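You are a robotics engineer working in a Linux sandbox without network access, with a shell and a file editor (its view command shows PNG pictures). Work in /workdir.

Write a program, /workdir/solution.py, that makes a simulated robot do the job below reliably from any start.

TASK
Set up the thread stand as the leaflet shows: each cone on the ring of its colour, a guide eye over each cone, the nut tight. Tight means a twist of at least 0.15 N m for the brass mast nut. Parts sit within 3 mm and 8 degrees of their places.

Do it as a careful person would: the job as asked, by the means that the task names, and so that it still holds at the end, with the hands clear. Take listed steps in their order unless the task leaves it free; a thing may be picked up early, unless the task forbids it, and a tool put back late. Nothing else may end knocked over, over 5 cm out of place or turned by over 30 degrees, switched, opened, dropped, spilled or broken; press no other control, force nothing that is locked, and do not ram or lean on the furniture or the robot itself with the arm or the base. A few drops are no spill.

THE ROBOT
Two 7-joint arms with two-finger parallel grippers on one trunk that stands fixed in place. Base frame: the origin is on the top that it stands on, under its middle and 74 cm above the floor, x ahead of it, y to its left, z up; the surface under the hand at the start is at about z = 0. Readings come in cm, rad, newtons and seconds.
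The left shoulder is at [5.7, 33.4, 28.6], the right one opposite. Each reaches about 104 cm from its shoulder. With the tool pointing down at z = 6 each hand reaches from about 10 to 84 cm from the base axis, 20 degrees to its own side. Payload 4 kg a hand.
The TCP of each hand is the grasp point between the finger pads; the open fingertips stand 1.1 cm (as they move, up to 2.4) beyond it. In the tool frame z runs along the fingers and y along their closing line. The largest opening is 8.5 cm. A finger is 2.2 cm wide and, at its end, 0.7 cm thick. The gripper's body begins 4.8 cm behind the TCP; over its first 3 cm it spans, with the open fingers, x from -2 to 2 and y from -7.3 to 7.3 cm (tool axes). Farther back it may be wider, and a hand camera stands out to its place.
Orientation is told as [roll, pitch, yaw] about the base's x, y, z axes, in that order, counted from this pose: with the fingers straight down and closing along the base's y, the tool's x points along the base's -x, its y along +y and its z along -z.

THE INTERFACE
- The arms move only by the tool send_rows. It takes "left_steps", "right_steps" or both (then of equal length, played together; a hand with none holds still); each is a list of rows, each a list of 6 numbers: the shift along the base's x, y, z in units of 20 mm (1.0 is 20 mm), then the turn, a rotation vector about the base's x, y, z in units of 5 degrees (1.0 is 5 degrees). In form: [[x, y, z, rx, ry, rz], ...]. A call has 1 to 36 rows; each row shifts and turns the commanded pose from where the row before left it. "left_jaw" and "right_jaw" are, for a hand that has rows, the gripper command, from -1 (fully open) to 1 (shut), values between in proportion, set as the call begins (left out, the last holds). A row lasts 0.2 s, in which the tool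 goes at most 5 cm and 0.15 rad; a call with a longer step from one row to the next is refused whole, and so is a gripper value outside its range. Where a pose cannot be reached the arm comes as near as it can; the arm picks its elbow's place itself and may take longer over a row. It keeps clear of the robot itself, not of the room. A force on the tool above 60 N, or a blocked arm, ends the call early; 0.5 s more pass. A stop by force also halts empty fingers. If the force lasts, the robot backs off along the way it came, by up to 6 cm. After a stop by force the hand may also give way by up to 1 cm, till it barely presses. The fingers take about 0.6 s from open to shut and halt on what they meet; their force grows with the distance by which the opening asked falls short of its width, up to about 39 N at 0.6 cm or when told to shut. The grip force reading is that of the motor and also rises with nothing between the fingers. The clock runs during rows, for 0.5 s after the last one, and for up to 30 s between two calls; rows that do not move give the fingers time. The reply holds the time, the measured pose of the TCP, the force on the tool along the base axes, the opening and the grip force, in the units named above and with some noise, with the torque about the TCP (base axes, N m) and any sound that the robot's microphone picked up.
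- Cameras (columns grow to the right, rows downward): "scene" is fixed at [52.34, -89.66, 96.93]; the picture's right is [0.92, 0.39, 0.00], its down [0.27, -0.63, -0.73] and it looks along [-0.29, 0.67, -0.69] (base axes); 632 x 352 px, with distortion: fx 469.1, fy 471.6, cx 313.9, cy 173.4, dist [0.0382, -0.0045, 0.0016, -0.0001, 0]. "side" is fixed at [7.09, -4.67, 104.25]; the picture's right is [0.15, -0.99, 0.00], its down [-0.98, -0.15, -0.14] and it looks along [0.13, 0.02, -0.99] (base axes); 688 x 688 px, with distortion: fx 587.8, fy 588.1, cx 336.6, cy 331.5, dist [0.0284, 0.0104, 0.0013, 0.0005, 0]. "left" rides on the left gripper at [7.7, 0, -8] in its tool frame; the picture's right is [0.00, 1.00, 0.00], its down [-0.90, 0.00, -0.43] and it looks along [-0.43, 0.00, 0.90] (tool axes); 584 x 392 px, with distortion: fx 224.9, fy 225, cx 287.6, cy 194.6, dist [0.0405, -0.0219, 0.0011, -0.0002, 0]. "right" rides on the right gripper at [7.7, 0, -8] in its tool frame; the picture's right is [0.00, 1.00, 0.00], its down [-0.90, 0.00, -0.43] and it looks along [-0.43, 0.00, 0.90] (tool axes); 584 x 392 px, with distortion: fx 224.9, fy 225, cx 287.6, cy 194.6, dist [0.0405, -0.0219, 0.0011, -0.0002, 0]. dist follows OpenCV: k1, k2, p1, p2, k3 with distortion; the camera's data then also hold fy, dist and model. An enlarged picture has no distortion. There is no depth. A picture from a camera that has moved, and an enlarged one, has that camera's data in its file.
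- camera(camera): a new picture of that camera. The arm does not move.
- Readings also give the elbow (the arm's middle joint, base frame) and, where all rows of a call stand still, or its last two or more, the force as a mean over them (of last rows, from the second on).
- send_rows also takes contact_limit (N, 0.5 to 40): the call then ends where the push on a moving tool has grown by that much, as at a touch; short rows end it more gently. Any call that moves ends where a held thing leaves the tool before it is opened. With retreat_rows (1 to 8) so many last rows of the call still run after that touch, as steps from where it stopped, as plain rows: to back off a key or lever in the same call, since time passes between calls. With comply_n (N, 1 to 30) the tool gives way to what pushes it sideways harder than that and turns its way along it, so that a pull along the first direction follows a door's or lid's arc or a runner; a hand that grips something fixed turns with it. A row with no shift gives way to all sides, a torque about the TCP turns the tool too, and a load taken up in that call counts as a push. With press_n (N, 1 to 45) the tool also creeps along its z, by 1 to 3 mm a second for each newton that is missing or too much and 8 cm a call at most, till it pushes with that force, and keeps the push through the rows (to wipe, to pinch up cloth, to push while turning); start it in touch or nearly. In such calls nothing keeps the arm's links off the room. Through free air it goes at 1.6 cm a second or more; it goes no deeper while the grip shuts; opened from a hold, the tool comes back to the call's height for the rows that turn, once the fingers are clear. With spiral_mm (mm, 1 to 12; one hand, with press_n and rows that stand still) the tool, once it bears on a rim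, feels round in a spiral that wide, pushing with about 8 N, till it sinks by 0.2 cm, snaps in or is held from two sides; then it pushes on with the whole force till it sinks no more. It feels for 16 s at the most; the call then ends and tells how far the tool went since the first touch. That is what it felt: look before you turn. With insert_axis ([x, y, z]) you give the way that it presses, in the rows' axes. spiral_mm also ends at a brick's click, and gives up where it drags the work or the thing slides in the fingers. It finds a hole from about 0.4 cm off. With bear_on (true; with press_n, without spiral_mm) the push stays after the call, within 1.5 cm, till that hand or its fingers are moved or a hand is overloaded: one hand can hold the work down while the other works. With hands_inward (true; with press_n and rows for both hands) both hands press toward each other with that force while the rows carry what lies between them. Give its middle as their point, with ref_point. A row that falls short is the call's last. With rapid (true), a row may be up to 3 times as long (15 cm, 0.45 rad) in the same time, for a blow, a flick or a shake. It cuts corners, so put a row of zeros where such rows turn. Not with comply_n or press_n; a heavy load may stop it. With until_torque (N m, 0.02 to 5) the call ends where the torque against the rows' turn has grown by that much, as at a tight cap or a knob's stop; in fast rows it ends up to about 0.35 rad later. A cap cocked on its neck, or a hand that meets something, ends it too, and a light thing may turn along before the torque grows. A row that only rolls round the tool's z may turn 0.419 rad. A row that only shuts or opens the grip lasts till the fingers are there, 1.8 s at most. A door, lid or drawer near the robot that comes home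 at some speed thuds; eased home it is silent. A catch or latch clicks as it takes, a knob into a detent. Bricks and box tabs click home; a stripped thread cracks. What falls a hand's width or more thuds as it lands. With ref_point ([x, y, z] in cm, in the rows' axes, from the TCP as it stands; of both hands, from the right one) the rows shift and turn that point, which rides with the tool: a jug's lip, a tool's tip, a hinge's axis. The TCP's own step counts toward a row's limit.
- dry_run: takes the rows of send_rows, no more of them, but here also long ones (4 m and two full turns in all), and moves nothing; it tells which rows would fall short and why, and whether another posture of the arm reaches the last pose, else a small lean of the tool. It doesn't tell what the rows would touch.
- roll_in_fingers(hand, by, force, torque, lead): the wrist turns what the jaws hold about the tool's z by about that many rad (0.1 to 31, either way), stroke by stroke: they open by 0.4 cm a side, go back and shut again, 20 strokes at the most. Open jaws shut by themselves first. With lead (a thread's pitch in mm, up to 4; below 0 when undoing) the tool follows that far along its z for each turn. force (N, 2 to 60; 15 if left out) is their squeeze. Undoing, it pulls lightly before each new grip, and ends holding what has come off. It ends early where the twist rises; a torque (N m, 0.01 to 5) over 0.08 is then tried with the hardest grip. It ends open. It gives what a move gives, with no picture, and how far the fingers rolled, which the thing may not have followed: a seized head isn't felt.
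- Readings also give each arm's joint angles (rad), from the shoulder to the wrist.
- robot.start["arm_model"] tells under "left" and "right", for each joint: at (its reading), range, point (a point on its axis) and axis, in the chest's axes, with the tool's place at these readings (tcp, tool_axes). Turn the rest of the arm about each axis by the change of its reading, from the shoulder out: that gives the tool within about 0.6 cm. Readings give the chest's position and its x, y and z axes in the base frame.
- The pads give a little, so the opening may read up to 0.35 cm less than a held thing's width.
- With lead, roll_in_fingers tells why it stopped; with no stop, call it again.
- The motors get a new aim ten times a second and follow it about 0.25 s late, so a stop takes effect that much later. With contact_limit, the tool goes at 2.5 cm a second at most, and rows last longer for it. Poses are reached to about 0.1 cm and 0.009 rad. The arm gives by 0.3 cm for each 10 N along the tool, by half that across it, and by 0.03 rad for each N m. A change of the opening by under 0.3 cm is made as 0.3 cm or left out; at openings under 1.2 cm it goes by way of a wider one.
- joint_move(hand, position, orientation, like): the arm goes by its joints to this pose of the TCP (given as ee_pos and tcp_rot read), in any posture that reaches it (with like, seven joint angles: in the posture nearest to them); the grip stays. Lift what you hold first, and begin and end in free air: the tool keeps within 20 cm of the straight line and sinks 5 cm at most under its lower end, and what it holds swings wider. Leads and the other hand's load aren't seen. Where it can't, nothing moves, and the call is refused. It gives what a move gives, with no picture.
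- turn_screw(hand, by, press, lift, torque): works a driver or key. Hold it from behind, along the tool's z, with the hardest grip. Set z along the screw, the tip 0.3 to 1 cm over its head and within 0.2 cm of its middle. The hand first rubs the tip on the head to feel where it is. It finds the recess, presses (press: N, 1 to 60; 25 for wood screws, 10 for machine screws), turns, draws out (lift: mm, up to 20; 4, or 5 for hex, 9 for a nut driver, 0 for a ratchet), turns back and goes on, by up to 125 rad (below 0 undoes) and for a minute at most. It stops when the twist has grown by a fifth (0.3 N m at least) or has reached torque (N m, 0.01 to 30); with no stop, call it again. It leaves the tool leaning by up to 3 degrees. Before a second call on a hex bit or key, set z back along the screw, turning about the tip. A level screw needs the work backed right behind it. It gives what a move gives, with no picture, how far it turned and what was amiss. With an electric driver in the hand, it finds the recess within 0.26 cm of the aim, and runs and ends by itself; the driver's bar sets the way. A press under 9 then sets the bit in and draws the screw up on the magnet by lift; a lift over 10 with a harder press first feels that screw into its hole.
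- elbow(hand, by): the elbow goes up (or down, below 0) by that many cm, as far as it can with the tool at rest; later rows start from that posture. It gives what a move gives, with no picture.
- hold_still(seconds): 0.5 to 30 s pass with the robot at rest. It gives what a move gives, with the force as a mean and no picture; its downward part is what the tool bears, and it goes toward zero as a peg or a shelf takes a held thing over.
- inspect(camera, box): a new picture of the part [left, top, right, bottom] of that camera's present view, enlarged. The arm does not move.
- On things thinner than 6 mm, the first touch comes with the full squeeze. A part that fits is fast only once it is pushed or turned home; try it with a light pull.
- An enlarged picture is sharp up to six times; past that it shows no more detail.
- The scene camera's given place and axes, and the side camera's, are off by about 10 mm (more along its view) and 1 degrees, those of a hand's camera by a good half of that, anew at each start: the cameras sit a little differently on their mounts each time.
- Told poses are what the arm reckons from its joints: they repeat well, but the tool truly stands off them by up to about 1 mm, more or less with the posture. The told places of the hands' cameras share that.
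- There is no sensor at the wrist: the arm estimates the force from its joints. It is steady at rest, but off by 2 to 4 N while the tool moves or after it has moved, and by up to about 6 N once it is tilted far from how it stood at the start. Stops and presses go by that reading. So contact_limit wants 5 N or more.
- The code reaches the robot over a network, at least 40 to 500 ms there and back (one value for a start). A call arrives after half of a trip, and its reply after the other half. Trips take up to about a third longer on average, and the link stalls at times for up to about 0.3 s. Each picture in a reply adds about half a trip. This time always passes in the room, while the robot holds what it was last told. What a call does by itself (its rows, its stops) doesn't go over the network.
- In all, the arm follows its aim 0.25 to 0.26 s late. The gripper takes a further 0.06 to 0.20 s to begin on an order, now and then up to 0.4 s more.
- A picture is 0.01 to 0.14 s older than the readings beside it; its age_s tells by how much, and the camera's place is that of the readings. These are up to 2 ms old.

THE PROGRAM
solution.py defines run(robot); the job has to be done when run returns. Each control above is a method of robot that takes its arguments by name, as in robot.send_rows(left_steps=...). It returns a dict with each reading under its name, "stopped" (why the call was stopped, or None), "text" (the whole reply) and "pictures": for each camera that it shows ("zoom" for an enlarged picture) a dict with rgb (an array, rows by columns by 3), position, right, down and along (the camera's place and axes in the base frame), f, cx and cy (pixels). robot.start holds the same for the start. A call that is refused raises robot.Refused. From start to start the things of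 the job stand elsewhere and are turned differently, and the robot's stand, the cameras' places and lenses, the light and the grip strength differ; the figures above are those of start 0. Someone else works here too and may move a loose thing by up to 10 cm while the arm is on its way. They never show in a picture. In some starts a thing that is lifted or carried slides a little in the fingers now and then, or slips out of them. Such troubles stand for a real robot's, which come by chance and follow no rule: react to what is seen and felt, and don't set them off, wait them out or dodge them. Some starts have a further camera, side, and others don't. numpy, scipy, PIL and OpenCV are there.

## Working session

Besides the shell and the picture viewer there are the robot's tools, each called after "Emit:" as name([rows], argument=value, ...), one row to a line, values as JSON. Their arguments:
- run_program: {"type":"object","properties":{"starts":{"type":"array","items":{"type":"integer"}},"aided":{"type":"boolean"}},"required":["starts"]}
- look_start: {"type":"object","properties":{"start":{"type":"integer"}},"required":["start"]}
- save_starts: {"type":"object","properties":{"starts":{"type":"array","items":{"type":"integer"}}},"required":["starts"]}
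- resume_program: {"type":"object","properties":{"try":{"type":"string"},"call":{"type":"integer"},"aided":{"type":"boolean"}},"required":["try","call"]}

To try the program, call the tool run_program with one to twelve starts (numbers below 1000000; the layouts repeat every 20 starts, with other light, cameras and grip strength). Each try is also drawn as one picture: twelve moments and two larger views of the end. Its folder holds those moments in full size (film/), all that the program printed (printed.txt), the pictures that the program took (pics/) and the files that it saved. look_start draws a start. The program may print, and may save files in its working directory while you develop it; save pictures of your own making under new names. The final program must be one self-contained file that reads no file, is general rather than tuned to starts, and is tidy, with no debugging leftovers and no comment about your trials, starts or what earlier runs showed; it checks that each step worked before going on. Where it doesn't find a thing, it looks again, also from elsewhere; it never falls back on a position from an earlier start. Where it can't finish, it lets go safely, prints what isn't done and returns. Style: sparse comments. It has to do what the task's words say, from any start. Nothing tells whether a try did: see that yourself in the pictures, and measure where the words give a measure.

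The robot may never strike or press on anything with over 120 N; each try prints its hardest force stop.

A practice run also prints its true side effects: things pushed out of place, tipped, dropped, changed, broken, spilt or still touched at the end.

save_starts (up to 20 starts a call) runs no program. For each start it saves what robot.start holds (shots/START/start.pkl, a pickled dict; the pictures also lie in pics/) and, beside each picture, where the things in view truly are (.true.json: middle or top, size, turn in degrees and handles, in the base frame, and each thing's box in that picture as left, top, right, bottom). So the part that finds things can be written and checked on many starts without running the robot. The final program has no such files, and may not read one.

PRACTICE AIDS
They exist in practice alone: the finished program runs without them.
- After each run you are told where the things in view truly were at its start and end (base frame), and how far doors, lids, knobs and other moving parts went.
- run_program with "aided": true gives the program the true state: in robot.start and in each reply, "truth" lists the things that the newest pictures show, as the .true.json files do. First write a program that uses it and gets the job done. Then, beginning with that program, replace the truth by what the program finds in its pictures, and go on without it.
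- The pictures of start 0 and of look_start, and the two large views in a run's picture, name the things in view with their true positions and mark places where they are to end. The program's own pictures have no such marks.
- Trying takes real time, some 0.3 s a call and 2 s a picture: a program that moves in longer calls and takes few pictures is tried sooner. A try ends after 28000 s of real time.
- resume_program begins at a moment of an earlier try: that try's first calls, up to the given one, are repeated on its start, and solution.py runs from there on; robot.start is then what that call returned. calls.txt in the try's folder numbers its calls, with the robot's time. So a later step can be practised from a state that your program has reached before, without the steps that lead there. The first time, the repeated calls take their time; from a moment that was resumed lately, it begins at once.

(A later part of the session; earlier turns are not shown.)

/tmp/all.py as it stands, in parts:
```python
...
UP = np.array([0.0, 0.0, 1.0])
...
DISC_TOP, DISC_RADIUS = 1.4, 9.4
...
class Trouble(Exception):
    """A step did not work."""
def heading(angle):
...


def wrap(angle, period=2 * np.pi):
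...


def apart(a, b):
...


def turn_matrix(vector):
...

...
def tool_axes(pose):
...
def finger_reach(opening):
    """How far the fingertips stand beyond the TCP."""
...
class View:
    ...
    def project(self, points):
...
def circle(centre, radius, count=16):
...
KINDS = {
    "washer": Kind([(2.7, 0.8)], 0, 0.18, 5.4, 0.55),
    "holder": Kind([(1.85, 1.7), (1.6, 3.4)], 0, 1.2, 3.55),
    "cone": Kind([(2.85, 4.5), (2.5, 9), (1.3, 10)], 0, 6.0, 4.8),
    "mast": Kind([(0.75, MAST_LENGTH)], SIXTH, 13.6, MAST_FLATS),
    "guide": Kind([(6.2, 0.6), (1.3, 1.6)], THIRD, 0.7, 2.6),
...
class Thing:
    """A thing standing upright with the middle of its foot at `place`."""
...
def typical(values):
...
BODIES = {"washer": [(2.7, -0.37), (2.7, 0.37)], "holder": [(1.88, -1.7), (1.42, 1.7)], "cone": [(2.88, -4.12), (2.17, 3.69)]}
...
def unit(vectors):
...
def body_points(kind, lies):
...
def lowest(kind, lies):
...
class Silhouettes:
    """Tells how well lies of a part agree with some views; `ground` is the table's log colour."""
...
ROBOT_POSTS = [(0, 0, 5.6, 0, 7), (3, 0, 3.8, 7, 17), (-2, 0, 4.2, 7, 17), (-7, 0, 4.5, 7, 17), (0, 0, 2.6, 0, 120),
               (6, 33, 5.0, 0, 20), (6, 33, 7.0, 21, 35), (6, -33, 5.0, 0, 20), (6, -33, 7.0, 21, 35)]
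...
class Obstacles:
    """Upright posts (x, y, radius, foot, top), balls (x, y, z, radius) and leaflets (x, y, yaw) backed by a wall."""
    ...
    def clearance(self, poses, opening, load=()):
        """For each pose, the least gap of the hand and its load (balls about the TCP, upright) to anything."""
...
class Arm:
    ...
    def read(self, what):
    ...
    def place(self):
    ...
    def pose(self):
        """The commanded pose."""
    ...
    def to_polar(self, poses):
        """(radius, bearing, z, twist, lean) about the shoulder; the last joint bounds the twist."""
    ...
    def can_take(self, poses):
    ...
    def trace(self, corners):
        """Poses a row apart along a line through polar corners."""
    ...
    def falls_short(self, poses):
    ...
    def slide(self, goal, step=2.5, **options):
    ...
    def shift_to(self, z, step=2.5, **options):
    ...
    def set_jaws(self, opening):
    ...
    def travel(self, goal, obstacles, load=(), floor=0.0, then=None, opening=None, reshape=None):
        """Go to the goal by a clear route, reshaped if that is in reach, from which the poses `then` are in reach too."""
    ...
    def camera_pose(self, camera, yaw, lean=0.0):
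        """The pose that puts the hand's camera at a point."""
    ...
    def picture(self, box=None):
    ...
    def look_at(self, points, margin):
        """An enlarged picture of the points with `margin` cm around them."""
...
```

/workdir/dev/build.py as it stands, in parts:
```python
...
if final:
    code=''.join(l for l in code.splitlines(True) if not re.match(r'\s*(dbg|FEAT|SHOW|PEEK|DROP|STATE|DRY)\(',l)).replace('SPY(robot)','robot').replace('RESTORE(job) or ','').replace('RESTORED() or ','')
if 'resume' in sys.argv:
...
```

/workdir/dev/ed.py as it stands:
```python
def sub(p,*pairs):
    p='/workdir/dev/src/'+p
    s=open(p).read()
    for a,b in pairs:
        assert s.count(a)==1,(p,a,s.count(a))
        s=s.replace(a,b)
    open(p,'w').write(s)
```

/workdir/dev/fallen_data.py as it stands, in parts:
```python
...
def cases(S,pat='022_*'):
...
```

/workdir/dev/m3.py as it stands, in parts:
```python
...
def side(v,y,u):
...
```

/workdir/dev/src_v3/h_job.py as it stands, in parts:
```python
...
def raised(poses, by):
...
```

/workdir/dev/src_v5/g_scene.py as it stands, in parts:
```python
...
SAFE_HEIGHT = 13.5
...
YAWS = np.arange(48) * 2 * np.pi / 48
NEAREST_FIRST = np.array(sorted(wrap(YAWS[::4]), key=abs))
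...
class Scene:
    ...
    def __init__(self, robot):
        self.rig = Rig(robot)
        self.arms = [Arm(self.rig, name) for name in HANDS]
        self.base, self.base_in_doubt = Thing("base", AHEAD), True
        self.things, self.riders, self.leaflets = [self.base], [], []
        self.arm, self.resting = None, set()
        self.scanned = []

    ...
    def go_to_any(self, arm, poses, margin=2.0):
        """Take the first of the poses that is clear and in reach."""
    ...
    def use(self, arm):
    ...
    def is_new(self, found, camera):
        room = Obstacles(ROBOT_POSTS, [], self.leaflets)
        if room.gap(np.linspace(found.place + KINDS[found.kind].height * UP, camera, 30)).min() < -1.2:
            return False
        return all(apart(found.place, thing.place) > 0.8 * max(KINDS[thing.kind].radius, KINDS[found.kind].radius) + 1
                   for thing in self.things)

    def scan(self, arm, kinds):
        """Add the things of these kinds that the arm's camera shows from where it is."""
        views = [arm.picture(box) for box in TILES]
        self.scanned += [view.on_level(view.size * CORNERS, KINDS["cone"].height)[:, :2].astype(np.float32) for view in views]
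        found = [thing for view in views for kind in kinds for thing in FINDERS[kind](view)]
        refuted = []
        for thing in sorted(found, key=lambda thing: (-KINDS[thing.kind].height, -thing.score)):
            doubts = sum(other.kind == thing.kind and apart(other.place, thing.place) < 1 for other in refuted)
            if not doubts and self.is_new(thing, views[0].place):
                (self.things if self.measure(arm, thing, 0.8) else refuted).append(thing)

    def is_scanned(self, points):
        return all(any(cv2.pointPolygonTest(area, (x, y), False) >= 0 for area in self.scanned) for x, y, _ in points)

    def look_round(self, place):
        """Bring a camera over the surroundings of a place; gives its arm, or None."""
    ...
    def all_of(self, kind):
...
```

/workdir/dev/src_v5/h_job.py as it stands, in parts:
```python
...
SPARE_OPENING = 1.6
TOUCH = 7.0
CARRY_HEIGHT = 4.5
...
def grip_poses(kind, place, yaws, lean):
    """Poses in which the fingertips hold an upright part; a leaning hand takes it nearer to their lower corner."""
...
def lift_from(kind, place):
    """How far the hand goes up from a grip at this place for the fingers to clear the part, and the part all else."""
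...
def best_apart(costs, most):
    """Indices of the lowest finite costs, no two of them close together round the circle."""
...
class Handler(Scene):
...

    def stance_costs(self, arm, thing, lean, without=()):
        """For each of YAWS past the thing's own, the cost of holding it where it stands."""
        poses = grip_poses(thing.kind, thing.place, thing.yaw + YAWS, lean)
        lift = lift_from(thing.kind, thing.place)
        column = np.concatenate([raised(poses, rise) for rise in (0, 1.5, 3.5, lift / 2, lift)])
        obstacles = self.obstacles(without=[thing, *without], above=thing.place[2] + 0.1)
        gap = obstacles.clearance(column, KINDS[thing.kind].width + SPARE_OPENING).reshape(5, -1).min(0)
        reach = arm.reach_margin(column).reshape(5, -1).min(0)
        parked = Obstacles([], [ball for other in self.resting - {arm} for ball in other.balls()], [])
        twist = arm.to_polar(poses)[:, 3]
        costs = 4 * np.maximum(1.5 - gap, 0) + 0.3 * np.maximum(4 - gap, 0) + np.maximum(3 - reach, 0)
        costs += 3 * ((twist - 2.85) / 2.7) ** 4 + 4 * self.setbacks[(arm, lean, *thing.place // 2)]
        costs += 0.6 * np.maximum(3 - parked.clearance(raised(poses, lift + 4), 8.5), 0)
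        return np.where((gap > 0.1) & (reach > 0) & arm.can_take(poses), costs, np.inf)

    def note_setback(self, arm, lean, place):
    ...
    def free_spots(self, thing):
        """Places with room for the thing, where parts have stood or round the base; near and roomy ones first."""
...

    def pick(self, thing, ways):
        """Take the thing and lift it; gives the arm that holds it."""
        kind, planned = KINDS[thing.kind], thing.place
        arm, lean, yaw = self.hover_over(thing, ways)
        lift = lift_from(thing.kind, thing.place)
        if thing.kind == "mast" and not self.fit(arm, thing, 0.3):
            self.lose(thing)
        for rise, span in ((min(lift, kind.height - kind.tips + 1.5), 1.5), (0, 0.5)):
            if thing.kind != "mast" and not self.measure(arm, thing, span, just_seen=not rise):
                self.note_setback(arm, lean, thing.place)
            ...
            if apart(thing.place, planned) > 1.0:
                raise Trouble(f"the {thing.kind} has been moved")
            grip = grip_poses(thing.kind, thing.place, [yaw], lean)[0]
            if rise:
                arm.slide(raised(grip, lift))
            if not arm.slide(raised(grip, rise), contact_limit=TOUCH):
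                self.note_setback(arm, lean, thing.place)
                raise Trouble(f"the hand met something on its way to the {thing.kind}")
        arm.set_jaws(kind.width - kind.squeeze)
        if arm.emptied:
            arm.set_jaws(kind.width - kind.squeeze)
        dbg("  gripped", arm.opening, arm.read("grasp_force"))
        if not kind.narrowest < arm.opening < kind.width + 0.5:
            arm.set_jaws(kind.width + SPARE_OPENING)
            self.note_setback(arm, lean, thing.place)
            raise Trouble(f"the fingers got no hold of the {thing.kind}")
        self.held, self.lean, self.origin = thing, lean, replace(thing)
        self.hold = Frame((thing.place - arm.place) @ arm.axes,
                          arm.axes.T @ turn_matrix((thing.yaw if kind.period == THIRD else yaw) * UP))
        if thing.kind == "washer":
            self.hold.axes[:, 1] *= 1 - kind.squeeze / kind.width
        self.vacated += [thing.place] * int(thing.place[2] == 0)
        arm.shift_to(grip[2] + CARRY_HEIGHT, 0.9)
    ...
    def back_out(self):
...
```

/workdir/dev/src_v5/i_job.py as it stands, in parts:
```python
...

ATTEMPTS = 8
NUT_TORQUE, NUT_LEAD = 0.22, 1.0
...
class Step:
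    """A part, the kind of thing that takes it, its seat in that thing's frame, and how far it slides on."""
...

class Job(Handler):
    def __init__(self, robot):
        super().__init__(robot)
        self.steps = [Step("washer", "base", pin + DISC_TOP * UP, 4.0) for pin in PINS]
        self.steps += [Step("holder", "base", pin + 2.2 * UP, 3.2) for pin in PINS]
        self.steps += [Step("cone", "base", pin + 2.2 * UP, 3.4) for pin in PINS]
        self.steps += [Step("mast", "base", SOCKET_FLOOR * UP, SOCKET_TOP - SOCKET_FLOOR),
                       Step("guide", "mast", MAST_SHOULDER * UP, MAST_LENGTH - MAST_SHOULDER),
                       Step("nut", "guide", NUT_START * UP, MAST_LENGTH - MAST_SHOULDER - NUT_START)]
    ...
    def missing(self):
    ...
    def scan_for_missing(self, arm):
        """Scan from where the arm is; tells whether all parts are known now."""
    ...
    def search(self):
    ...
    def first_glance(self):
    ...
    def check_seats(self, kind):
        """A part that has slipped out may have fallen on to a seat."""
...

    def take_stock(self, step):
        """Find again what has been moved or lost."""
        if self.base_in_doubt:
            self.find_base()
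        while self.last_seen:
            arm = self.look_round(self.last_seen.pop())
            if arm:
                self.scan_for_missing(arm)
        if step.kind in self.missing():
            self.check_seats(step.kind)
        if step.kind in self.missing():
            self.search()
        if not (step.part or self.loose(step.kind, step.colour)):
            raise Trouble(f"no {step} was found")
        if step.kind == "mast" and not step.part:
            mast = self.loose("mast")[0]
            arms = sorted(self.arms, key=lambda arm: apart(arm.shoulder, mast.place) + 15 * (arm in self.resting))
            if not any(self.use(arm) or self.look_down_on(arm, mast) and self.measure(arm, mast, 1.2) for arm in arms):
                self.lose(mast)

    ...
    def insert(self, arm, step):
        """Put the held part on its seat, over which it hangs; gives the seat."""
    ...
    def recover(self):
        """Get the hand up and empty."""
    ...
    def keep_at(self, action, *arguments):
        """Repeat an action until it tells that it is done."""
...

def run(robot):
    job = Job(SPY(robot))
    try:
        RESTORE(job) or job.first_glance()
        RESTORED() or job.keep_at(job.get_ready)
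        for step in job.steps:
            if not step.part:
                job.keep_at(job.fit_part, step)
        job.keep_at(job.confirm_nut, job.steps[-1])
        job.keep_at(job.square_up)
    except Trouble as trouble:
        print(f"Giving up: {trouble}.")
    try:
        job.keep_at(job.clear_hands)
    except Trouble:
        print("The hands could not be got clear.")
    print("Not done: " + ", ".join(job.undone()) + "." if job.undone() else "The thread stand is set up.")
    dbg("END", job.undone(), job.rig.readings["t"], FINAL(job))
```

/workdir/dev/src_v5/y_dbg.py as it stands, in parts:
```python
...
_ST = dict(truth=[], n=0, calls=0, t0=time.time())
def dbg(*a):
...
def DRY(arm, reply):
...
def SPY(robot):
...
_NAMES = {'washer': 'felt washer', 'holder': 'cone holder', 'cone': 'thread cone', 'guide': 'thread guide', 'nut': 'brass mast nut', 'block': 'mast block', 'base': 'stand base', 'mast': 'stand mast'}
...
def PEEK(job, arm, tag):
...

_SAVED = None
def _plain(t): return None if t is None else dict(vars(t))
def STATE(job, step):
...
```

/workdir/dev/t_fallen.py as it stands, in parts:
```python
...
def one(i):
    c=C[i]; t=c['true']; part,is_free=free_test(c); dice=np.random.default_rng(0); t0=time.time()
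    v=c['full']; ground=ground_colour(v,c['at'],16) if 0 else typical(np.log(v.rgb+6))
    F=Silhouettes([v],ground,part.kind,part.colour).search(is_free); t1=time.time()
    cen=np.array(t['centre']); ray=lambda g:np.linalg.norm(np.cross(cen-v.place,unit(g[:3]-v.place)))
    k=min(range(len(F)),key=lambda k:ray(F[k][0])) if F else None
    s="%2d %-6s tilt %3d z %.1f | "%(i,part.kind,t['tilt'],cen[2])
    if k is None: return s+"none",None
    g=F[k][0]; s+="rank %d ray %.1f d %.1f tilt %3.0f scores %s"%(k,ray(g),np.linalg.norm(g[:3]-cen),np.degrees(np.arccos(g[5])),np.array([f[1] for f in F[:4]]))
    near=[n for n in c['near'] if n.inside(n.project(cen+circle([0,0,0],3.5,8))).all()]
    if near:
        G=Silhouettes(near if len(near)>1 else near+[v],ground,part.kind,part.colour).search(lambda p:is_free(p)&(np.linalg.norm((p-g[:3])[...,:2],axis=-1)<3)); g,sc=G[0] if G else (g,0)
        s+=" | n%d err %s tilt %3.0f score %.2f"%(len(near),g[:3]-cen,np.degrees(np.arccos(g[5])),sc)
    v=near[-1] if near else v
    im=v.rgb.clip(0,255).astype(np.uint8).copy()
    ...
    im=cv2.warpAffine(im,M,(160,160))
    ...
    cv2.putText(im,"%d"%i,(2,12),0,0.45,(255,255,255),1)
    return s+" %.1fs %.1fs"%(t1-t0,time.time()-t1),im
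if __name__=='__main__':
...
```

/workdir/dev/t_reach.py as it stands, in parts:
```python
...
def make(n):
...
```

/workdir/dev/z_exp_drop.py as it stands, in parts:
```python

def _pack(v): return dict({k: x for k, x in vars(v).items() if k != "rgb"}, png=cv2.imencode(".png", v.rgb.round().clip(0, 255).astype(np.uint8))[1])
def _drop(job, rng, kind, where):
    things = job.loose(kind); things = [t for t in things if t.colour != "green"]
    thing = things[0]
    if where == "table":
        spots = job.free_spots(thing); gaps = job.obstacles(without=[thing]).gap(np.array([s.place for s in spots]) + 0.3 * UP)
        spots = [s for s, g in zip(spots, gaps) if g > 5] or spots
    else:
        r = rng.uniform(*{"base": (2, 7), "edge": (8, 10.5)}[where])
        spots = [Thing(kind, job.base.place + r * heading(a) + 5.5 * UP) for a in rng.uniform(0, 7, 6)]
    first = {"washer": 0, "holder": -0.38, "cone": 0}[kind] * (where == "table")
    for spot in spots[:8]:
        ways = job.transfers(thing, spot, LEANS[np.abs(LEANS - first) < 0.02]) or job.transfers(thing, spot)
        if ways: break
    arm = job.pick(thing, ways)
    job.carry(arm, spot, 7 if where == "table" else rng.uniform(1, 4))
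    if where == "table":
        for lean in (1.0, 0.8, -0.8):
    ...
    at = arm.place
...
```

```bash
cd /workdir/dev; cat > src/h_rescue.py <<'E'
# Standing a fallen part up

PICK_LEANS = np.radians(np.arange(-35, 60, 10))
PUT_LEANS = np.radians([-40, 78])
LYING = 1.67
GRIP_OVER_MIDDLE = {"washer": 0.0, "holder": 0.2, "cone": 1.3}
LEAST_AGREEMENT = {"washer": 0.6, "holder": 0.55, "cone": 0.35}


class Rescuer(Handler):
    """Finds a part that has fallen out of the fingers, and stands it on the table again."""

    def could_lie_at(self, points, kind, camera, near, within):
        """Whether the points are in the open near a place, and not in line with a known thing that looks alike."""
        free = Obstacles(ROBOT_POSTS, [], self.leaflets).gap(points) > -0.5
        free &= np.linalg.norm((points - near)[..., :2], axis=-1) < within
        for thing in self.things:
            if thing.kind == kind or (kind, thing.kind) == ("holder", "base"):
                middle = thing.place + KINDS[thing.kind].height / 2 * UP
                free &= np.linalg.norm(np.cross(middle - camera, unit(points - camera)), axis=-1) > 1.2
        return free

    def lies_in(self, views, overview, step, near, within):
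        silhouettes = Silhouettes(views, typical(np.log(overview.rgb + 6)), step.kind, step.colour)
        return silhouettes.search(lambda points: self.could_lie_at(points, step.kind, views[0].place, near, within))

    def examine(self, step, place):
        """How the step's part lies near a place, as close views from three sides tell; None if it is not there."""
        arm = self.look_round(place)
        if not arm:
            return None
        overview, views = arm.picture(), []
        for offset in ([-3, -8, 25], [-11, 0, 24], [-3, 8, 25]):
            poses = [arm.camera_pose(place + turn_matrix(yaw * UP) @ offset, yaw) for yaw in arm.pose[3] + NEAREST_FIRST]
            if self.go_to_any(arm, poses):
                views.append(arm.look_at(place, KINDS[step.kind].height / 2 + 4))
        found = self.lies_in(views, overview, step, place, 3) if len(views) > 1 else []
        LIE(self, step, place, overview, views, found)
        return found[0][0] if found and found[0][1] > LEAST_AGREEMENT[step.kind] else None

    def leaning_costs(self, arm, kind, poses, obstacles):
        """The wrist leans best to the side."""
        costs = self.pose_costs(arm, poses, SAFE_HEIGHT, obstacles, KINDS[kind].width + SPARE_OPENING)
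        return costs + 8 * np.maximum(np.abs(np.sin(poses[:, 4]) * np.cos(arm.to_polar(poses)[:, 3])) - 0.3, 0)

    def righting_grips(self, kind, lie):
        """Ways (arm, pose, lean) to grip the part across its level diameter, the best first.

        At that lean of the hand it is upright, or else on its side, to be stood up in a second go.
        """
        part, middle = KINDS[kind], lie[:3]
        axis = lie[3:] * (np.sign(lie[5]) if kind == "washer" else 1)
        yaws = np.arctan2(axis[1], axis[0]) + YAWS
        yaws = yaws[np.abs(heading(yaws + np.pi / 2) @ axis) < 0.1]
        options = np.array(list(product(yaws, PICK_LEANS, (0.2, 0.5, 0.9), [0] if kind == "washer" else [0, LYING, -LYING])))
        yaws, leans, depths, tilts = options.T
        poses = np.c_[np.zeros((len(yaws), 3)), yaws, leans]
        poses[:, :3] = middle + GRIP_OVER_MIDDLE[kind] * axis + tool_axes(poses)[:, :, 2] * (depths - finger_reach(part.width))[:, None]
        wanted = wrap(leans + tilts - np.arctan2(heading(yaws) @ axis, axis[2]))
        put_leans = np.clip(wanted, *PUT_LEANS)
        awry = np.abs(wanted - put_leans)
        costs = np.where(awry < 0.25, 14 * awry + 10 * np.abs(heading(yaws + np.pi / 2) @ axis) - 3 * depths, np.inf)
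        costs += 9 * (tilts != 0) + 4 * leans**2 + 3 * put_leans**2 + 5 * np.maximum(-leans, 0) + 5 * np.maximum(-put_leans, 0)
        core = min(part.width, part.height) / 2
        body = [np.r_[middle + along * axis, core] for along in np.linspace(-1, 1, 4) * (part.height / 2 - core)]
        obstacles = Obstacles([*self.obstacles().posts, (*middle[:2], 50, 0, 0)], body, self.leaflets)
        ways = {}
        for arm in self.arms:
            totals = costs + self.leaning_costs(arm, kind, poses, obstacles) + 1.5 * (arm in self.resting)
            totals += [4 * self.setbacks[(arm, lean, *middle // 2)] for lean in leans]
            for k in np.argsort(totals)[:np.isfinite(totals).sum()]:
                ways.setdefault((arm, tilts[k], yaws[k] // 1, leans[k] // 0.35), (totals[k], arm, poses[k], put_leans[k]))
        return [way[1:] for way in sorted(ways.values(), key=lambda way: way[0])]

    def righting_puts(self, arm, kind, lie, grip, lean):
        """Poses at this lean that put the gripped part down on a free spot, the best first."""
        spots, obstacles = self.free_spots(Thing(kind, lie[:3]))[:15], self.obstacles()
        poses = np.array([[*spot.place, yaw, lean] for spot, yaw in product(spots, YAWS[::3])])
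        middles, axes = np.einsum("nij,kj->kni", tool_axes(poses), np.array([lie[:3] - grip[:3], lie[3:]]) @ tool_axes(grip))
        poses[:, 2] -= lowest(kind, np.c_[poses[:, :3], axes])
        room = obstacles.gap(body_points(kind, np.c_[poses[:, :3], axes])).min(1)
        poses[:, :3] -= middles
        twists = arm.to_polar(poses)[:, 3]
        costs = self.leaning_costs(arm, kind, poses, obstacles) + np.arange(len(poses)) / 100 - np.minimum(room, 4)
        costs += 2 * np.abs(np.cos(twists)) + 0.5 * np.abs(twists - arm.to_polar(grip)[3])
        costs = np.where(room > 1, costs, np.inf).reshape(len(spots), -1)
        picks = [row * costs.shape[1] + k for row in np.argsort(costs.min(1))[:3] for k in best_apart(costs[row], 3)]
        return poses[sorted(picks, key=costs.ravel().take)]

    def stand_up(self, kind, lie):
        """Take the fallen part and turn it in the air; where it is put down is to be looked at again."""
        opening, swing = KINDS[kind].width + SPARE_OPENING, KINDS[kind].height / 2 + 2.5
        self.last_seen.append(lie[:3])
        for arm, grip, lean in self.righting_grips(kind, lie)[:12]:
            self.use(arm)
            obstacles, above = self.obstacles(arm), raised(grip, SAFE_HEIGHT + swing - grip[2])
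            puts = self.righting_puts(arm, kind, lie, grip, lean)
            dbg("  righting", arm.name, grip[:3], np.degrees([*grip[3:], lean]), len(puts))
            if len(puts) and arm.travel(above, obstacles, floor=above[2], then=np.linspace(above, grip, 5), opening=opening):
                puts = [put for put in puts if not arm.falls_short(arm.trace(arm.to_polar([above, raised(put, above[2] - put[2]), put])))]
                if puts:
                    break
        else:
            raise Trouble(f"no arm gets to the fallen {kind}")
        self.note_setback(arm, grip[4], lie[:3])
        self.way_out = above[2]
        if not (arm.slide(raised(grip, swing + 1)) and arm.slide(grip, contact_limit=TOUCH) and self.close_on(arm, kind)):
            raise Trouble(f"the fingers got no hold of the fallen {kind}")
        PEEK(self, arm, "gripped")
        arm.shift_to(grip[2] + CARRY_HEIGHT, 0.9)
        for put in (*puts, grip):
            if arm.emptied or arm.travel(raised(put, 3), obstacles, [[0, 0, 0, swing]], floor=above[2], then=put[None]):
                break
        if not arm.emptied:
            arm.slide(raised(put, -0.5), 0.3, contact_limit=TOUCH)
        PEEK(self, arm, "put")
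        self.last_seen[-1] = arm.place * [1, 1, 0]
        arm.set_jaws(opening)
        self.back_out()

    def rescue(self, step, overview, refuted):
        """Look in an overview for the step's part lying fallen, and set it right."""
        for guess, score in self.lies_in([overview], overview, step, self.base.place, 55):
            dbg("  candidate", guess, "%.2f" % score)
            if score > LEAST_AGREEMENT[step.kind] - 0.1 and all(apart(guess, place) > 2.5 for place in refuted):
                lie = self.examine(step, guess[:3])
                if lie is not None:
                    self.stand_up(step.kind, lie)
                    raise Trouble(f"the {step} had fallen")
                refuted.append(guess)


E
python3 - <<'E'
from ed import sub
sub('h_job.py',
('''    def stance_costs(self, arm, thing, lean, without=()):
        """For each of YAWS past the thing's own, the cost of holding it where it stands."""
        poses = grip_poses(thing.kind, thing.place, thing.yaw + YAWS, lean)
        lift = lift_from(thing.kind, thing.place)
        column = np.concatenate([raised(poses, rise) for rise in (0, 1.5, 3.5, lift / 2, lift)])
        obstacles = self.obstacles(without=[thing, *without], above=thing.place[2] + 0.1)
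        gap = obstacles.clearance(column, KINDS[thing.kind].width + SPARE_OPENING).reshape(5, -1).min(0)
''','''    def pose_costs(self, arm, poses, lift, obstacles, opening):
        """For each pose, the cost of coming down to it from `lift` above; infinite if that is blocked or out of reach."""
        column = np.concatenate([raised(poses, rise) for rise in (0, 1.5, 3.5, lift / 2, lift)])
        gap = obstacles.clearance(column, opening).reshape(5, -1).min(0)
'''),
('''        costs += 3 * ((twist - 2.85) / 2.7) ** 4 + 4 * self.setbacks[(arm, lean, *thing.place // 2)]
        costs += 0.6 * np.maximum(3 - parked.clearance(raised(poses, lift + 4), 8.5), 0)
        return np.where((gap > 0.1) & (reach > 0) & arm.can_take(poses), costs, np.inf)
''','''        costs += 3 * ((twist - 2.85) / 2.7) ** 4 + 0.6 * np.maximum(3 - parked.clearance(raised(poses, lift + 4), 8.5), 0)
        return np.where((gap > 0.1) & (reach > 0) & arm.can_take(poses), costs, np.inf)

    def stance_costs(self, arm, thing, lean, without=()):
        """For each of YAWS past the thing's own, the cost of holding it where it stands."""
        poses = grip_poses(thing.kind, thing.place, thing.yaw + YAWS, lean)
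        obstacles = self.obstacles(without=[thing, *without], above=thing.place[2] + 0.1)
        costs = self.pose_costs(arm, poses, lift_from(thing.kind, thing.place), obstacles, KINDS[thing.kind].width + SPARE_OPENING)
        return costs + 4 * self.setbacks[(arm, lean, *thing.place // 2)]
'''),
('''        arm.set_jaws(kind.width - kind.squeeze)
        if arm.emptied:
            arm.set_jaws(kind.width - kind.squeeze)
        dbg("  gripped", arm.opening, arm.read("grasp_force"))
        if not kind.narrowest < arm.opening < kind.width + 0.5:
            arm.set_jaws(kind.width + SPARE_OPENING)
            self.note_setback''','''        if not self.close_on(arm, thing.kind):
            self.note_setback'''),
('''    def pick(self, thing, ways):
''','''    def close_on(self, arm, kind):
        """Shut the fingers on a part; where their opening does not bear it out, they open again."""
        part = KINDS[kind]
        arm.set_jaws(part.width - part.squeeze)
        if arm.emptied:
            arm.set_jaws(part.width - part.squeeze)
        dbg("  gripped", arm.opening, arm.read("grasp_force"))
        if part.narrowest < arm.opening < part.width + 0.5:
            return True
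        arm.set_jaws(part.width + SPARE_OPENING)
        return False

    def pick(self, thing, ways):
'''))
sub('i_job.py',('class Job(Handler)','class Job(Rescuer)'),('ATTEMPTS = 8','ATTEMPTS = 10'),
('''        while self.last_seen:
            arm = self.look_round(self.last_seen.pop())
            if arm:
                self.scan_for_missing(arm)
        if step.kind in self.missing():
            self.check_seats(step.kind)
        if step.kind in self.missing():
            self.search()
''','''        refuted = []
        for count, arm in enumerate(self.vantages(step.kind)):
            self.scan_for_missing(arm)
            if step.kind in self.missing():
                overview = arm.picture()
                if count == 0:
                    self.check_seats(step.kind)
                if step.kind in self.missing() and step.kind in BODIES:
                    self.rescue(step, overview, refuted)
'''),
('''    def take_stock(self, step):
''','''    def vantages(self, kind):
        """Bring a camera over where things were lost and, while one of this kind is missing, to the lookouts."""
        while self.last_seen:
            arm = self.look_round(self.last_seen.pop())
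            if arm:
                yield arm
        lookouts = self.lookouts(self.base.place)
        while kind in self.missing() and (arm := next(lookouts, None)):
            yield arm

    def take_stock(self, step):
'''))
sub('g_scene.py',('''        return all(apart(found.place, thing.place) > 0.8''','''        if found.kind in BODIES and apart(found.place, self.base.place) < DISC_RADIUS + KINDS[found.kind].radius - 0.5:
            return False
        return all(apart(found.place, thing.place) > 0.8'''))
sub('y_dbg.py',('''_SAVED = None
''','''def _pack(v): return dict({k: x for k, x in vars(v).items() if k != "rgb"}, png=cv2.imencode(".png", v.rgb.round().clip(0, 255).astype(np.uint8))[1])
def LIE(job, step, place, overview, views, found):
    _ST["n"] += 1
    ts = [t for t in _ST["truth"] if t["name"].endswith(_NAMES[step.kind]) and t["name"].startswith(step.colour)]
    t = min(ts, key=lambda t: apart(t["centre"], place)) if ts else None
    lie, score = found[0] if found else (np.r_[place, 0, 0, 1], 0)
    dbg("  LIE", str(step), lie[:3], "tilt %.0f az %.0f score %.2f views %d" % (np.degrees(np.arccos(lie[5])), np.degrees(np.arctan2(lie[4], lie[3])), score, len(views)), "#%d c%d" % (_ST["n"], _ST["calls"]),
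        *(("true-err", lie[:3] - t["centre"], "tilt", t["tilt"]) if t else ()))
    pickle.dump(dict(kind=step.kind, colour=step.colour, place=place, full=_pack(overview), near=[_pack(v) for v in views], true=t, truth=_ST["truth"], things=[_plain(t) for t in job.things], leaflets=job.leaflets, lie=lie, score=score), open("lie%03d.pkl" % _ST["n"], "wb"))
    ims = []
    for v in views:
        im = v.rgb.clip(0, 255).astype(np.uint8).copy()
        for j, u in enumerate(v.project(body_points(step.kind, lie))): cv2.circle(im, tuple(np.round(u * 16).astype(int)), 24, (0, 255, 0) if j < 20 else (255, 0, 255), -1, cv2.LINE_AA, 4)
        ims.append(cv2.resize(im, (292, 196)))
    if ims: cv2.imwrite("fit%03da.jpg" % _ST["n"], np.hstack(ims)[:, :, ::-1])
_SAVED = None
'''))
s=open('build.py').read().replace('STATE|DRY)','STATE|DRY|LIE)'); open('build.py','w').write(s)
s=open('z_exp_drop.py').read()
head=s[:s.index('def run(robot)')]
head=head.replace(head[head.index('def _pack'):head.index('def _drop')],'').replace("thing = things[0]","thing = things[rng.integers(len(things))]")
open('z_exp_rescue.py','w').write(head+'''def run(robot):
    job = Job(SPY(robot)); job.first_glance(); job.keep_at(job.get_ready); job.scanned = []
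    rng = np.random.default_rng(int(abs(robot.start["left_ee_pos"][0]) * 100))
    job.keep_at(job.fit_part, job.steps[0])
    plan = [("cone", "table"), ("holder", "table"), ("washer", "base"), ("holder", "base"), ("cone", "table"), ("washer", "edge"), ("holder", "table"), ("cone", "base")]
    for kind, where in plan:
        try:
            job.recover()
            thing, at = _drop(job, rng, kind, where)
            job.last_seen.append(at * [1, 1, 0])
            step = next(s for s in job.steps if not s.part and (s.kind, s.colour) == (kind, thing.colour))
            dbg("DROPPED", kind, where, at, "c%d" % _ST["calls"], "real %.0f" % (time.time() - _ST["t0"]))
            for k in range(4):
                try:
                    job.recover(); job.take_stock(step)
                    if kind not in job.missing(): break
                except Trouble as trouble:
                    dbg("TROUBLE", trouble)
            dbg("RESULT", kind, where, "ok" if kind not in job.missing() else "FAILED", "after", k, "j", job.arm.read("joint angles"))
            if kind in job.missing(): break
        except Exception as e:
            dbg("EXC", traceback.format_exc()[-600:])
            if not isinstance(e, Trouble): break
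    job.keep_at(job.clear_hands)
''')
E
cat > /tmp/m.py <<'E'
import sys; sys.path.insert(0,'/workdir/dev')
from t_reach import *
from fallen_data import *
print(sorted(round(min(apart(t.place,j.base.place)-9.4-KINDS[t.kind].radius for t in j.things if t.kind in BODIES),1) for j in map(make,range(20))))
C=cases(S)
for i,c in enumerate(C):
    n=int(c['run'].replace('t','').replace('r','').replace('a','')) if not c['run'].isdigit() else int(c['run'])
    job=make(n%20); job.things=[Thing(**t) for t in c['things']]; job.base=job.all_of('base')[0]; job.leaflets=c['leaflets']
    t=c['true']; tilt=np.radians(t['tilt']); rng=np.random.default_rng(i); az=rng.uniform(0,7)
    if c['kind']=='washer' or t['centre'][2]>2.5:
        v=c['full']; F=job.lies_in((c['near']+[v])[:2],v,Step(c['kind'],'',0,0,c['colour']),np.array(t['centre']),2)
        if not F: continue
        az=np.arctan2(F[0][0][4],F[0][0][3])+np.pi*((F[0][0][5]<0)!=(t['tilt']>90) and c['kind']=='washer')
    lie=np.r_[t['centre'],np.sin(tilt)*heading(az)+np.cos(tilt)*UP]; t0=time.time()
    W=job.righting_grips(c['kind'],lie); t1=time.time()
    s=''
    for arm,grip,lean in W[:2]:
        P=job.righting_puts(arm,c['kind'],lie,grip,lean); ax=tool_axes([0,0,0,0,lean])@(lie[3:]@tool_axes(grip))
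        s+=" | %s tw %3.0f lean %3.0f->%3.0f end tilt %3.0f puts %d %s"%(arm.name[0],np.degrees(arm.to_polar(grip)[3]),np.degrees(grip[4]),np.degrees(lean),np.degrees(np.arccos(ax[2])),len(P),np.degrees(arm.to_polar(P)[:2,3]).round() if len(P) else '')
    print(i,c['kind'],t['tilt'],t['centre'],len(W),s,"%.1fs %.1fs"%(t1-t0,time.time()-t1))
E
python3 /tmp/m.py
```

```text
[3.1, 3.3, 3.3, 3.6, 3.7, 3.9, 4.1, 4.3, 4.4, 4.4, 4.6, 4.7, 5.3, 5.4, 5.8, 5.9, 6.4, 6.4, 8.6, 9.7]
0 washer 36 [27.3, -8.9, 3.3] 2  | r tw  78 lean  55-> 19 end tilt   0 puts 6 [97. 94.] | r tw  85 lean  55-> 19 end tilt   4 puts 6 [97. 94.] 0.1s 0.2s
1 washer 20 [21.6, 3.1, 1.3] 19  | r tw 139 lean   5-> 25 end tilt nan puts 6 [97. 91.] | r tw 139 lean  -5-> 15 end tilt   0 puts 6 [97. 91.] 0.2s 0.2s
2 holder 97 [24.5, 7.1, 1.8] 7  | r tw 140 lean   5->  6 end tilt  96 puts 8 [91. 97.] | r tw 141 lean -25-> 72 end tilt   0 puts 0  0.1s 0.2s
3 holder 0 [27.7, 29.5, 1.7] 66  | r tw 161 lean   5->  5 end tilt   0 puts 8 [97. 85.] | r tw 138 lean   5->  5 end tilt nan puts 8 [97. 85.] 4.0s 0.2s
4 cone 95 [46.9, 28.1, 2.4] 14  | l tw 205 lean -15-> 78 end tilt   2 puts 5 [103.  89.] | l tw 205 lean -25-> 70 end tilt   0 puts 5 [103.  89.] 0.1s 0.2s
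5 cone 59 [52.2, -15.2, 4.7] 16  | r tw 195 lean  15-> 74 end tilt   0 puts 5 [270.  85.] | l tw 232 lean  15-> 74 end tilt   0 puts 3 [ 98. 252.] 0.1s 0.2s
6 cone 95 [40.7, 0.4, 2.4] 8  | r tw 188 lean  -5-> -4 end tilt  96 puts 8 [ 94. 100.] | l tw 261 lean  -5-> -4 end tilt  96 puts 9 [262. 262.] 0.1s 0.2s
7 washer 13 [24.1, -4.5, 2.4] 15  | l tw 125 lean  15->  3 end tilt   5 puts 8 [89. 92.] | r tw 192 lean  -5->  8 end tilt   2 puts 7 [ 95. 253.] 0.3s 0.2s
8 washer 24 [29.0, -0.7, 1.5] 22  | l tw  89 lean  25->  1 end tilt   3 puts 8 [89. 89.] | r tw 201 lean  -5-> 19 end tilt   3 puts 8 [253. 100.] 0.1s 0.2s
9 holder 19 [21.4, -1.6, 3.6] 30  | r tw 121 lean   5-> 24 end tilt   2 puts 8 [89. 95.] | r tw 121 lean  -5-> 14 end tilt   2 puts 8 [89. 95.] 0.8s 0.2s
10 holder 97 [20.4, -24.3, 1.8] 17  | l tw 279 lean -15-> 78 end tilt   4 puts 0  | l tw 279 lean -25-> 72 end tilt nan puts 0  0.1s 0.2s
11 holder 97 [29.5, -37.9, 1.8] 14  | r tw 120 lean -25-> 72 end tilt nan puts 0  | r tw 119 lean -15-> 78 end tilt   4 puts 0  0.1s 0.2s
12 cone 95 [37.8, -23.1, 2.4] 18  | r tw 101 lean -25-> 70 end tilt nan puts 6 [ 92. 108.] | r tw 100 lean -15-> 78 end tilt   2 puts 6 [ 92. 108.] 0.1s 0.2s
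13 cone 0 [20.1, -11.6, 6.4] 100  | l tw 163 lean   5->  5 end tilt   0 puts 6 [92. 96.] | l tw 193 lean   5->  5 end tilt nan puts 6 [ 92. 250.] 4.5s 0.2s
14 cone 95 [46.5, 13.9, 2.4] 13  | l tw 179 lean   5->  4 end tilt  96 puts 9 [84. 86.] | r tw  75 lean   5->  6 end tilt  96 puts 9 [98. 89.] 0.1s 0.2s
15 washer 17 [33.8, 4.4, 5.1] 49  | r tw 198 lean  -5-> 11 end tilt   4 puts 8 [ 89. 270.] | r tw 183 lean   5-> 22 end tilt   0 puts 6 [260.  93.] 0.2s 0.2s
16 holder 97 [28.8, 1.4, 3.2] 0  0.1s 0.0s
17 holder 97 [20.8, -7.5, 1.8] 12  | l tw 229 lean   5->  6 end tilt  96 puts 8 [254. 273.] | r tw  81 lean   5->  4 end tilt  96 puts 9 [ 88. 101.] 0.1s 0.2s
18 cone 95 [32.1, -9.8, 2.4] 16  | r tw  65 lean -15-> 78 end tilt   2 puts 4 [262. 266.] | r tw  65 lean -25-> 70 end tilt nan puts 6 [85. 79.] 0.1s 0.2s
19 cone 95 [25.1, -14.4, 2.4] 15  | l tw  59 lean -15-> 78 end tilt   2 puts 5 [ 92. 106.] | l tw  59 lean -25-> 70 end tilt   0 puts 5 [ 98. 102.] 0.1s 0.2s
20 washer 11 [36.6, 10.9, 2.3] 13  | l tw 183 lean   5-> 15 end tilt   4 puts 9 [95. 82.] | r tw  96 lean   5-> -6 end tilt   3 puts 8 [ 87. 105.] 0.4s 0.2s
21 washer 14 [41.2, 13.3, 1.6] 0  0.3s 0.0s
22 holder 97 [-0.6, 6.4, 1.7] 0  0.1s 0.0s
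23 holder 0 [13.3, 12.5, 1.7] 87  | r tw 164 lean   5->  5 end tilt nan puts 8 [82. 87.] | r tw 149 lean   5->  5 end tilt nan puts 8 [82. 87.] 4.0s 0.2s
24 holder 97 [11.0, -3.0, 1.8] 6  | l tw 215 lean -15->-16 end tilt  96 puts 7 [255. 257.] | l tw  35 lean  35-> 36 end tilt  96 puts 7 [97. 94.] 0.1s 0.2s
25 cone 95 [39.1, 21.8, 2.4] 15  | l tw 261 lean -25-> 70 end tilt nan puts 5 [266. 256.] | l tw 261 lean -15-> 78 end tilt   2 puts 5 [266.  89.] 0.1s 0.2s
26 cone 111 [25.2, 0.1, 3.3] 14  | r tw 184 lean  15-> -0 end tilt  96 puts 9 [ 87. 105.] | l tw 119 lean   5-> 20 end tilt  96 puts 8 [101.  95.] 0.1s 0.2s
27 cone 95 [41.7, 32.7, 2.4] 11  | l tw 103 lean   5->  4 end tilt  96 puts 8 [73. 95.] | l tw 103 lean  -5-> 78 end tilt  12 puts 3 [91. 90.] 0.1s 0.2s
28 washer 52 [36.7, 3.5, 3.7] 8  | l tw 172 lean  -5-> 47 end tilt nan puts 6 [93. 87.] | l tw 172 lean   5-> 57 end tilt nan puts 4 [ 87. 104.] 0.0s 0.2s
29 washer 27 [37.0, 12.1, 1.6] 17  | r tw 189 lean  -5-> 22 end tilt nan puts 6 [ 94. 226.] | l tw  81 lean  15->-12 end tilt   0 puts 5 [112. 104.] 0.1s 0.2s
30 holder 97 [29.9, 0.3, 3.2] 2  | r tw 128 lean  55->-40 end tilt   2 puts 6 [ 66. 265.] | r tw 128 lean  55-> 54 end tilt  96 puts 5 [106. 107.] 0.2s 0.2s
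31 cone 95 [42.5, -3.3, 2.4] 16  | l tw 226 lean -25-> 70 end tilt nan puts 4 [252. 247.] | r tw 216 lean -15-> 78 end tilt   2 puts 5 [100.  99.] 0.1s 0.2s
32 cone 0 [24.4, 5.6, 6.4] 106  | r tw 163 lean   5->  5 end tilt nan puts 7 [90. 94.] | l tw 162 lean   5->  5 end tilt nan puts 8 [98. 95.] 4.0s 0.2s
33 washer 23 [13.8, 6.8, 1.4] 24  | r tw  82 lean   5-> 28 end tilt nan puts 6 [85. 99.] | l tw  71 lean   5-> 28 end tilt nan puts 6 [68. 87.] 0.1s 0.2s
34 holder 0 [20.8, 7.8, 3.1] 26  | r tw 123 lean   5->  5 end tilt nan puts 9 [79. 98.] | l tw 188 lean   5->  5 end tilt nan puts 7 [ 98. 254.] 4.4s 0.2s
35 holder 97 [30.0, -14.7, 1.8] 15  | l tw 199 lean   5->  4 end tilt  96 puts 7 [ 97. 232.] | r tw  83 lean   5->  6 end tilt  96 puts 8 [85. 91.] 0.1s 0.2s
36 holder 0 [12.7, -15.1, 1.7] 89  | l tw 165 lean   5->  5 end tilt nan puts 9 [104. 101.] | l tw 135 lean   5->  5 end tilt nan puts 9 [104. 101.] 4.2s 0.2s
37 cone 96 [29.3, -4.1, 2.5] 20  | l tw 161 lean -15-> 78 end tilt   3 puts 3 [ 89. 109.] | l tw 161 lean -25-> 71 end tilt   0 puts 4 [ 89. 109.] 0.1s 0.2s
38 cone 95 [39.1, 22.8, 2.4] 15  | r tw  46 lean -25-> 70 end tilt   0 puts 4 [ 99. 101.] | r tw  46 lean -15-> 78 end tilt   2 puts 3 [231. 227.] 0.1s 0.2s
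39 cone 95 [26.2, 33.6, 2.4] 8  | r tw 233 lean   5->  6 end tilt  96 puts 6 [232.  94.] | r tw  53 lean  -5-> 78 end tilt  12 puts 3 [244. 231.] 0.1s 0.2s
40 washer 0 [31.0, -5.2, 1.8] 25  | l tw 170 lean   5->  5 end tilt nan puts 9 [102.  89.] | r tw 153 lean   5->  5 end tilt nan puts 7 [91. 96.] 1.3s 0.2s
41 washer 165 [41.1, -11.0, 1.1] 18  | r tw  44 lean -15-> -1 end tilt 174 puts 9 [82. 91.] | l tw 243 lean  35-> 20 end tilt 180 puts 8 [239. 261.] 0.3s 0.2s
42 holder 180 [29.3, -18.7, 3.1] 57  | l tw 167 lean  -5-> 78 end tilt  97 puts 0  | r tw 164 lean  -5-> 78 end tilt  97 puts 0  4.1s 0.2s
43 holder 0 [18.2, -33.4, 1.7] 37  | l tw 139 lean  25-> 25 end tilt   0 puts 6 [ 97. 122.] | l tw 117 lean  35-> 35 end tilt   0 puts 6 [99. 78.] 4.3s 0.2s
44 holder 180 [0.9, -22.9, 1.7] 32  | l tw  77 lean -15-> 69 end tilt  96 puts 5 [270.  67.] | l tw  85 lean -15-> 69 end tilt  96 puts 0  4.3s 0.2s
45 cone 95 [48.6, 6.8, 2.4] 17  | l tw  84 lean -25-> 70 end tilt   0 puts 6 [ 85. 102.] | l tw  84 lean -15-> 78 end tilt   2 puts 4 [102. 107.] 0.1s 0.2s
46 cone 95 [25.5, -29.4, 2.4] 9  | r tw 186 lean -15-> 78 end tilt   2 puts 6 [266.  89.] | r tw 186 lean -25-> 70 end tilt   0 puts 5 [266.  89.] 0.1s 0.2s
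47 cone 95 [36.1, 6.8, 2.4] 17  | l tw 160 lean -15-> 78 end tilt   2 puts 6 [101. 103.] | l tw 160 lean   5->  4 end tilt  96 puts 9 [ 92. 105.] 0.1s 0.2s
48 washer 139 [31.8, -4.5, 3.5] 10  | r tw 135 lean  -5-> 36 end tilt 175 puts 7 [ 85. 259.] | r tw 135 lean   5-> 46 end tilt 175 puts 6 [107. 259.] 0.1s 0.2s
49 washer 22 [33.0, -17.4, 1.4] 16  | r tw 112 lean  25->  3 end tilt nan puts 8 [ 96. 101.] | l tw 159 lean   5-> 27 end tilt nan puts 5 [96. 88.] 0.2s 0.2s
50 holder 97 [30.5, -13.4, 3.2] 22  | l tw 207 lean -15-> 78 end tilt   4 puts 0  | r tw 254 lean -15-> 78 end tilt   4 puts 0  0.1s 0.2s
51 holder 97 [15.9, -30.4, 1.8] 9  | l tw  98 lean  55->-40 end tilt   2 puts 5 [ 82. 110.] | l tw 278 lean -35-> 62 end tilt   0 puts 6 [263. 290.] 0.1s 0.2s
52 holder 97 [18.1, -25.7, 1.8] 0  0.1s 0.0s
53 cone 95 [16.4, -16.0, 2.4] 11  | l tw  81 lean   5->  6 end tilt  96 puts 8 [84. 80.] | l tw 261 lean   5->  4 end tilt  96 puts 9 [260. 265.] 0.1s 0.2s
54 cone 95 [32.8, 15.2, 2.4] 20  | r tw 153 lean -15-> 78 end tilt   2 puts 5 [272.  72.] | r tw 152 lean   5->  4 end tilt  96 puts 9 [103.  87.] 0.1s 0.2s/tmp/m.py:19: RuntimeWarning: invalid value encountered in arccos
  s+=" | %s tw %3.0f lean %3.0f->%3.0f end tilt %3.0f puts %d %s"%(arm.name[0],np.degrees(arm.to_polar(grip)[3]),np.degrees(grip[4]),np.degrees(lean),np.degrees(np.arccos(ax[2])),len(P),np.degrees(arm.to_polar(P)[:2,3]).round() if len(P) else '')
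```

```bash
cd /workdir/dev; python3 - <<'E'
from ed import sub
sub('h_rescue.py',('PUT_LEANS = np.radians([-40, 78])\n','PUT_LEANS = {"washer": (-0.6, 1.0), "holder": (-0.6, 1.15), "cone": (-0.7, 1.3)}\n'),
('np.clip(wanted, *PUT_LEANS)','np.clip(wanted, *PUT_LEANS[kind])'),('9 * (tilts != 0)','13 * (tilts != 0)'))
E
cp z_exp_rescue.py src/z_exp.py; python3 build.py
```

```text
2115 lines
```

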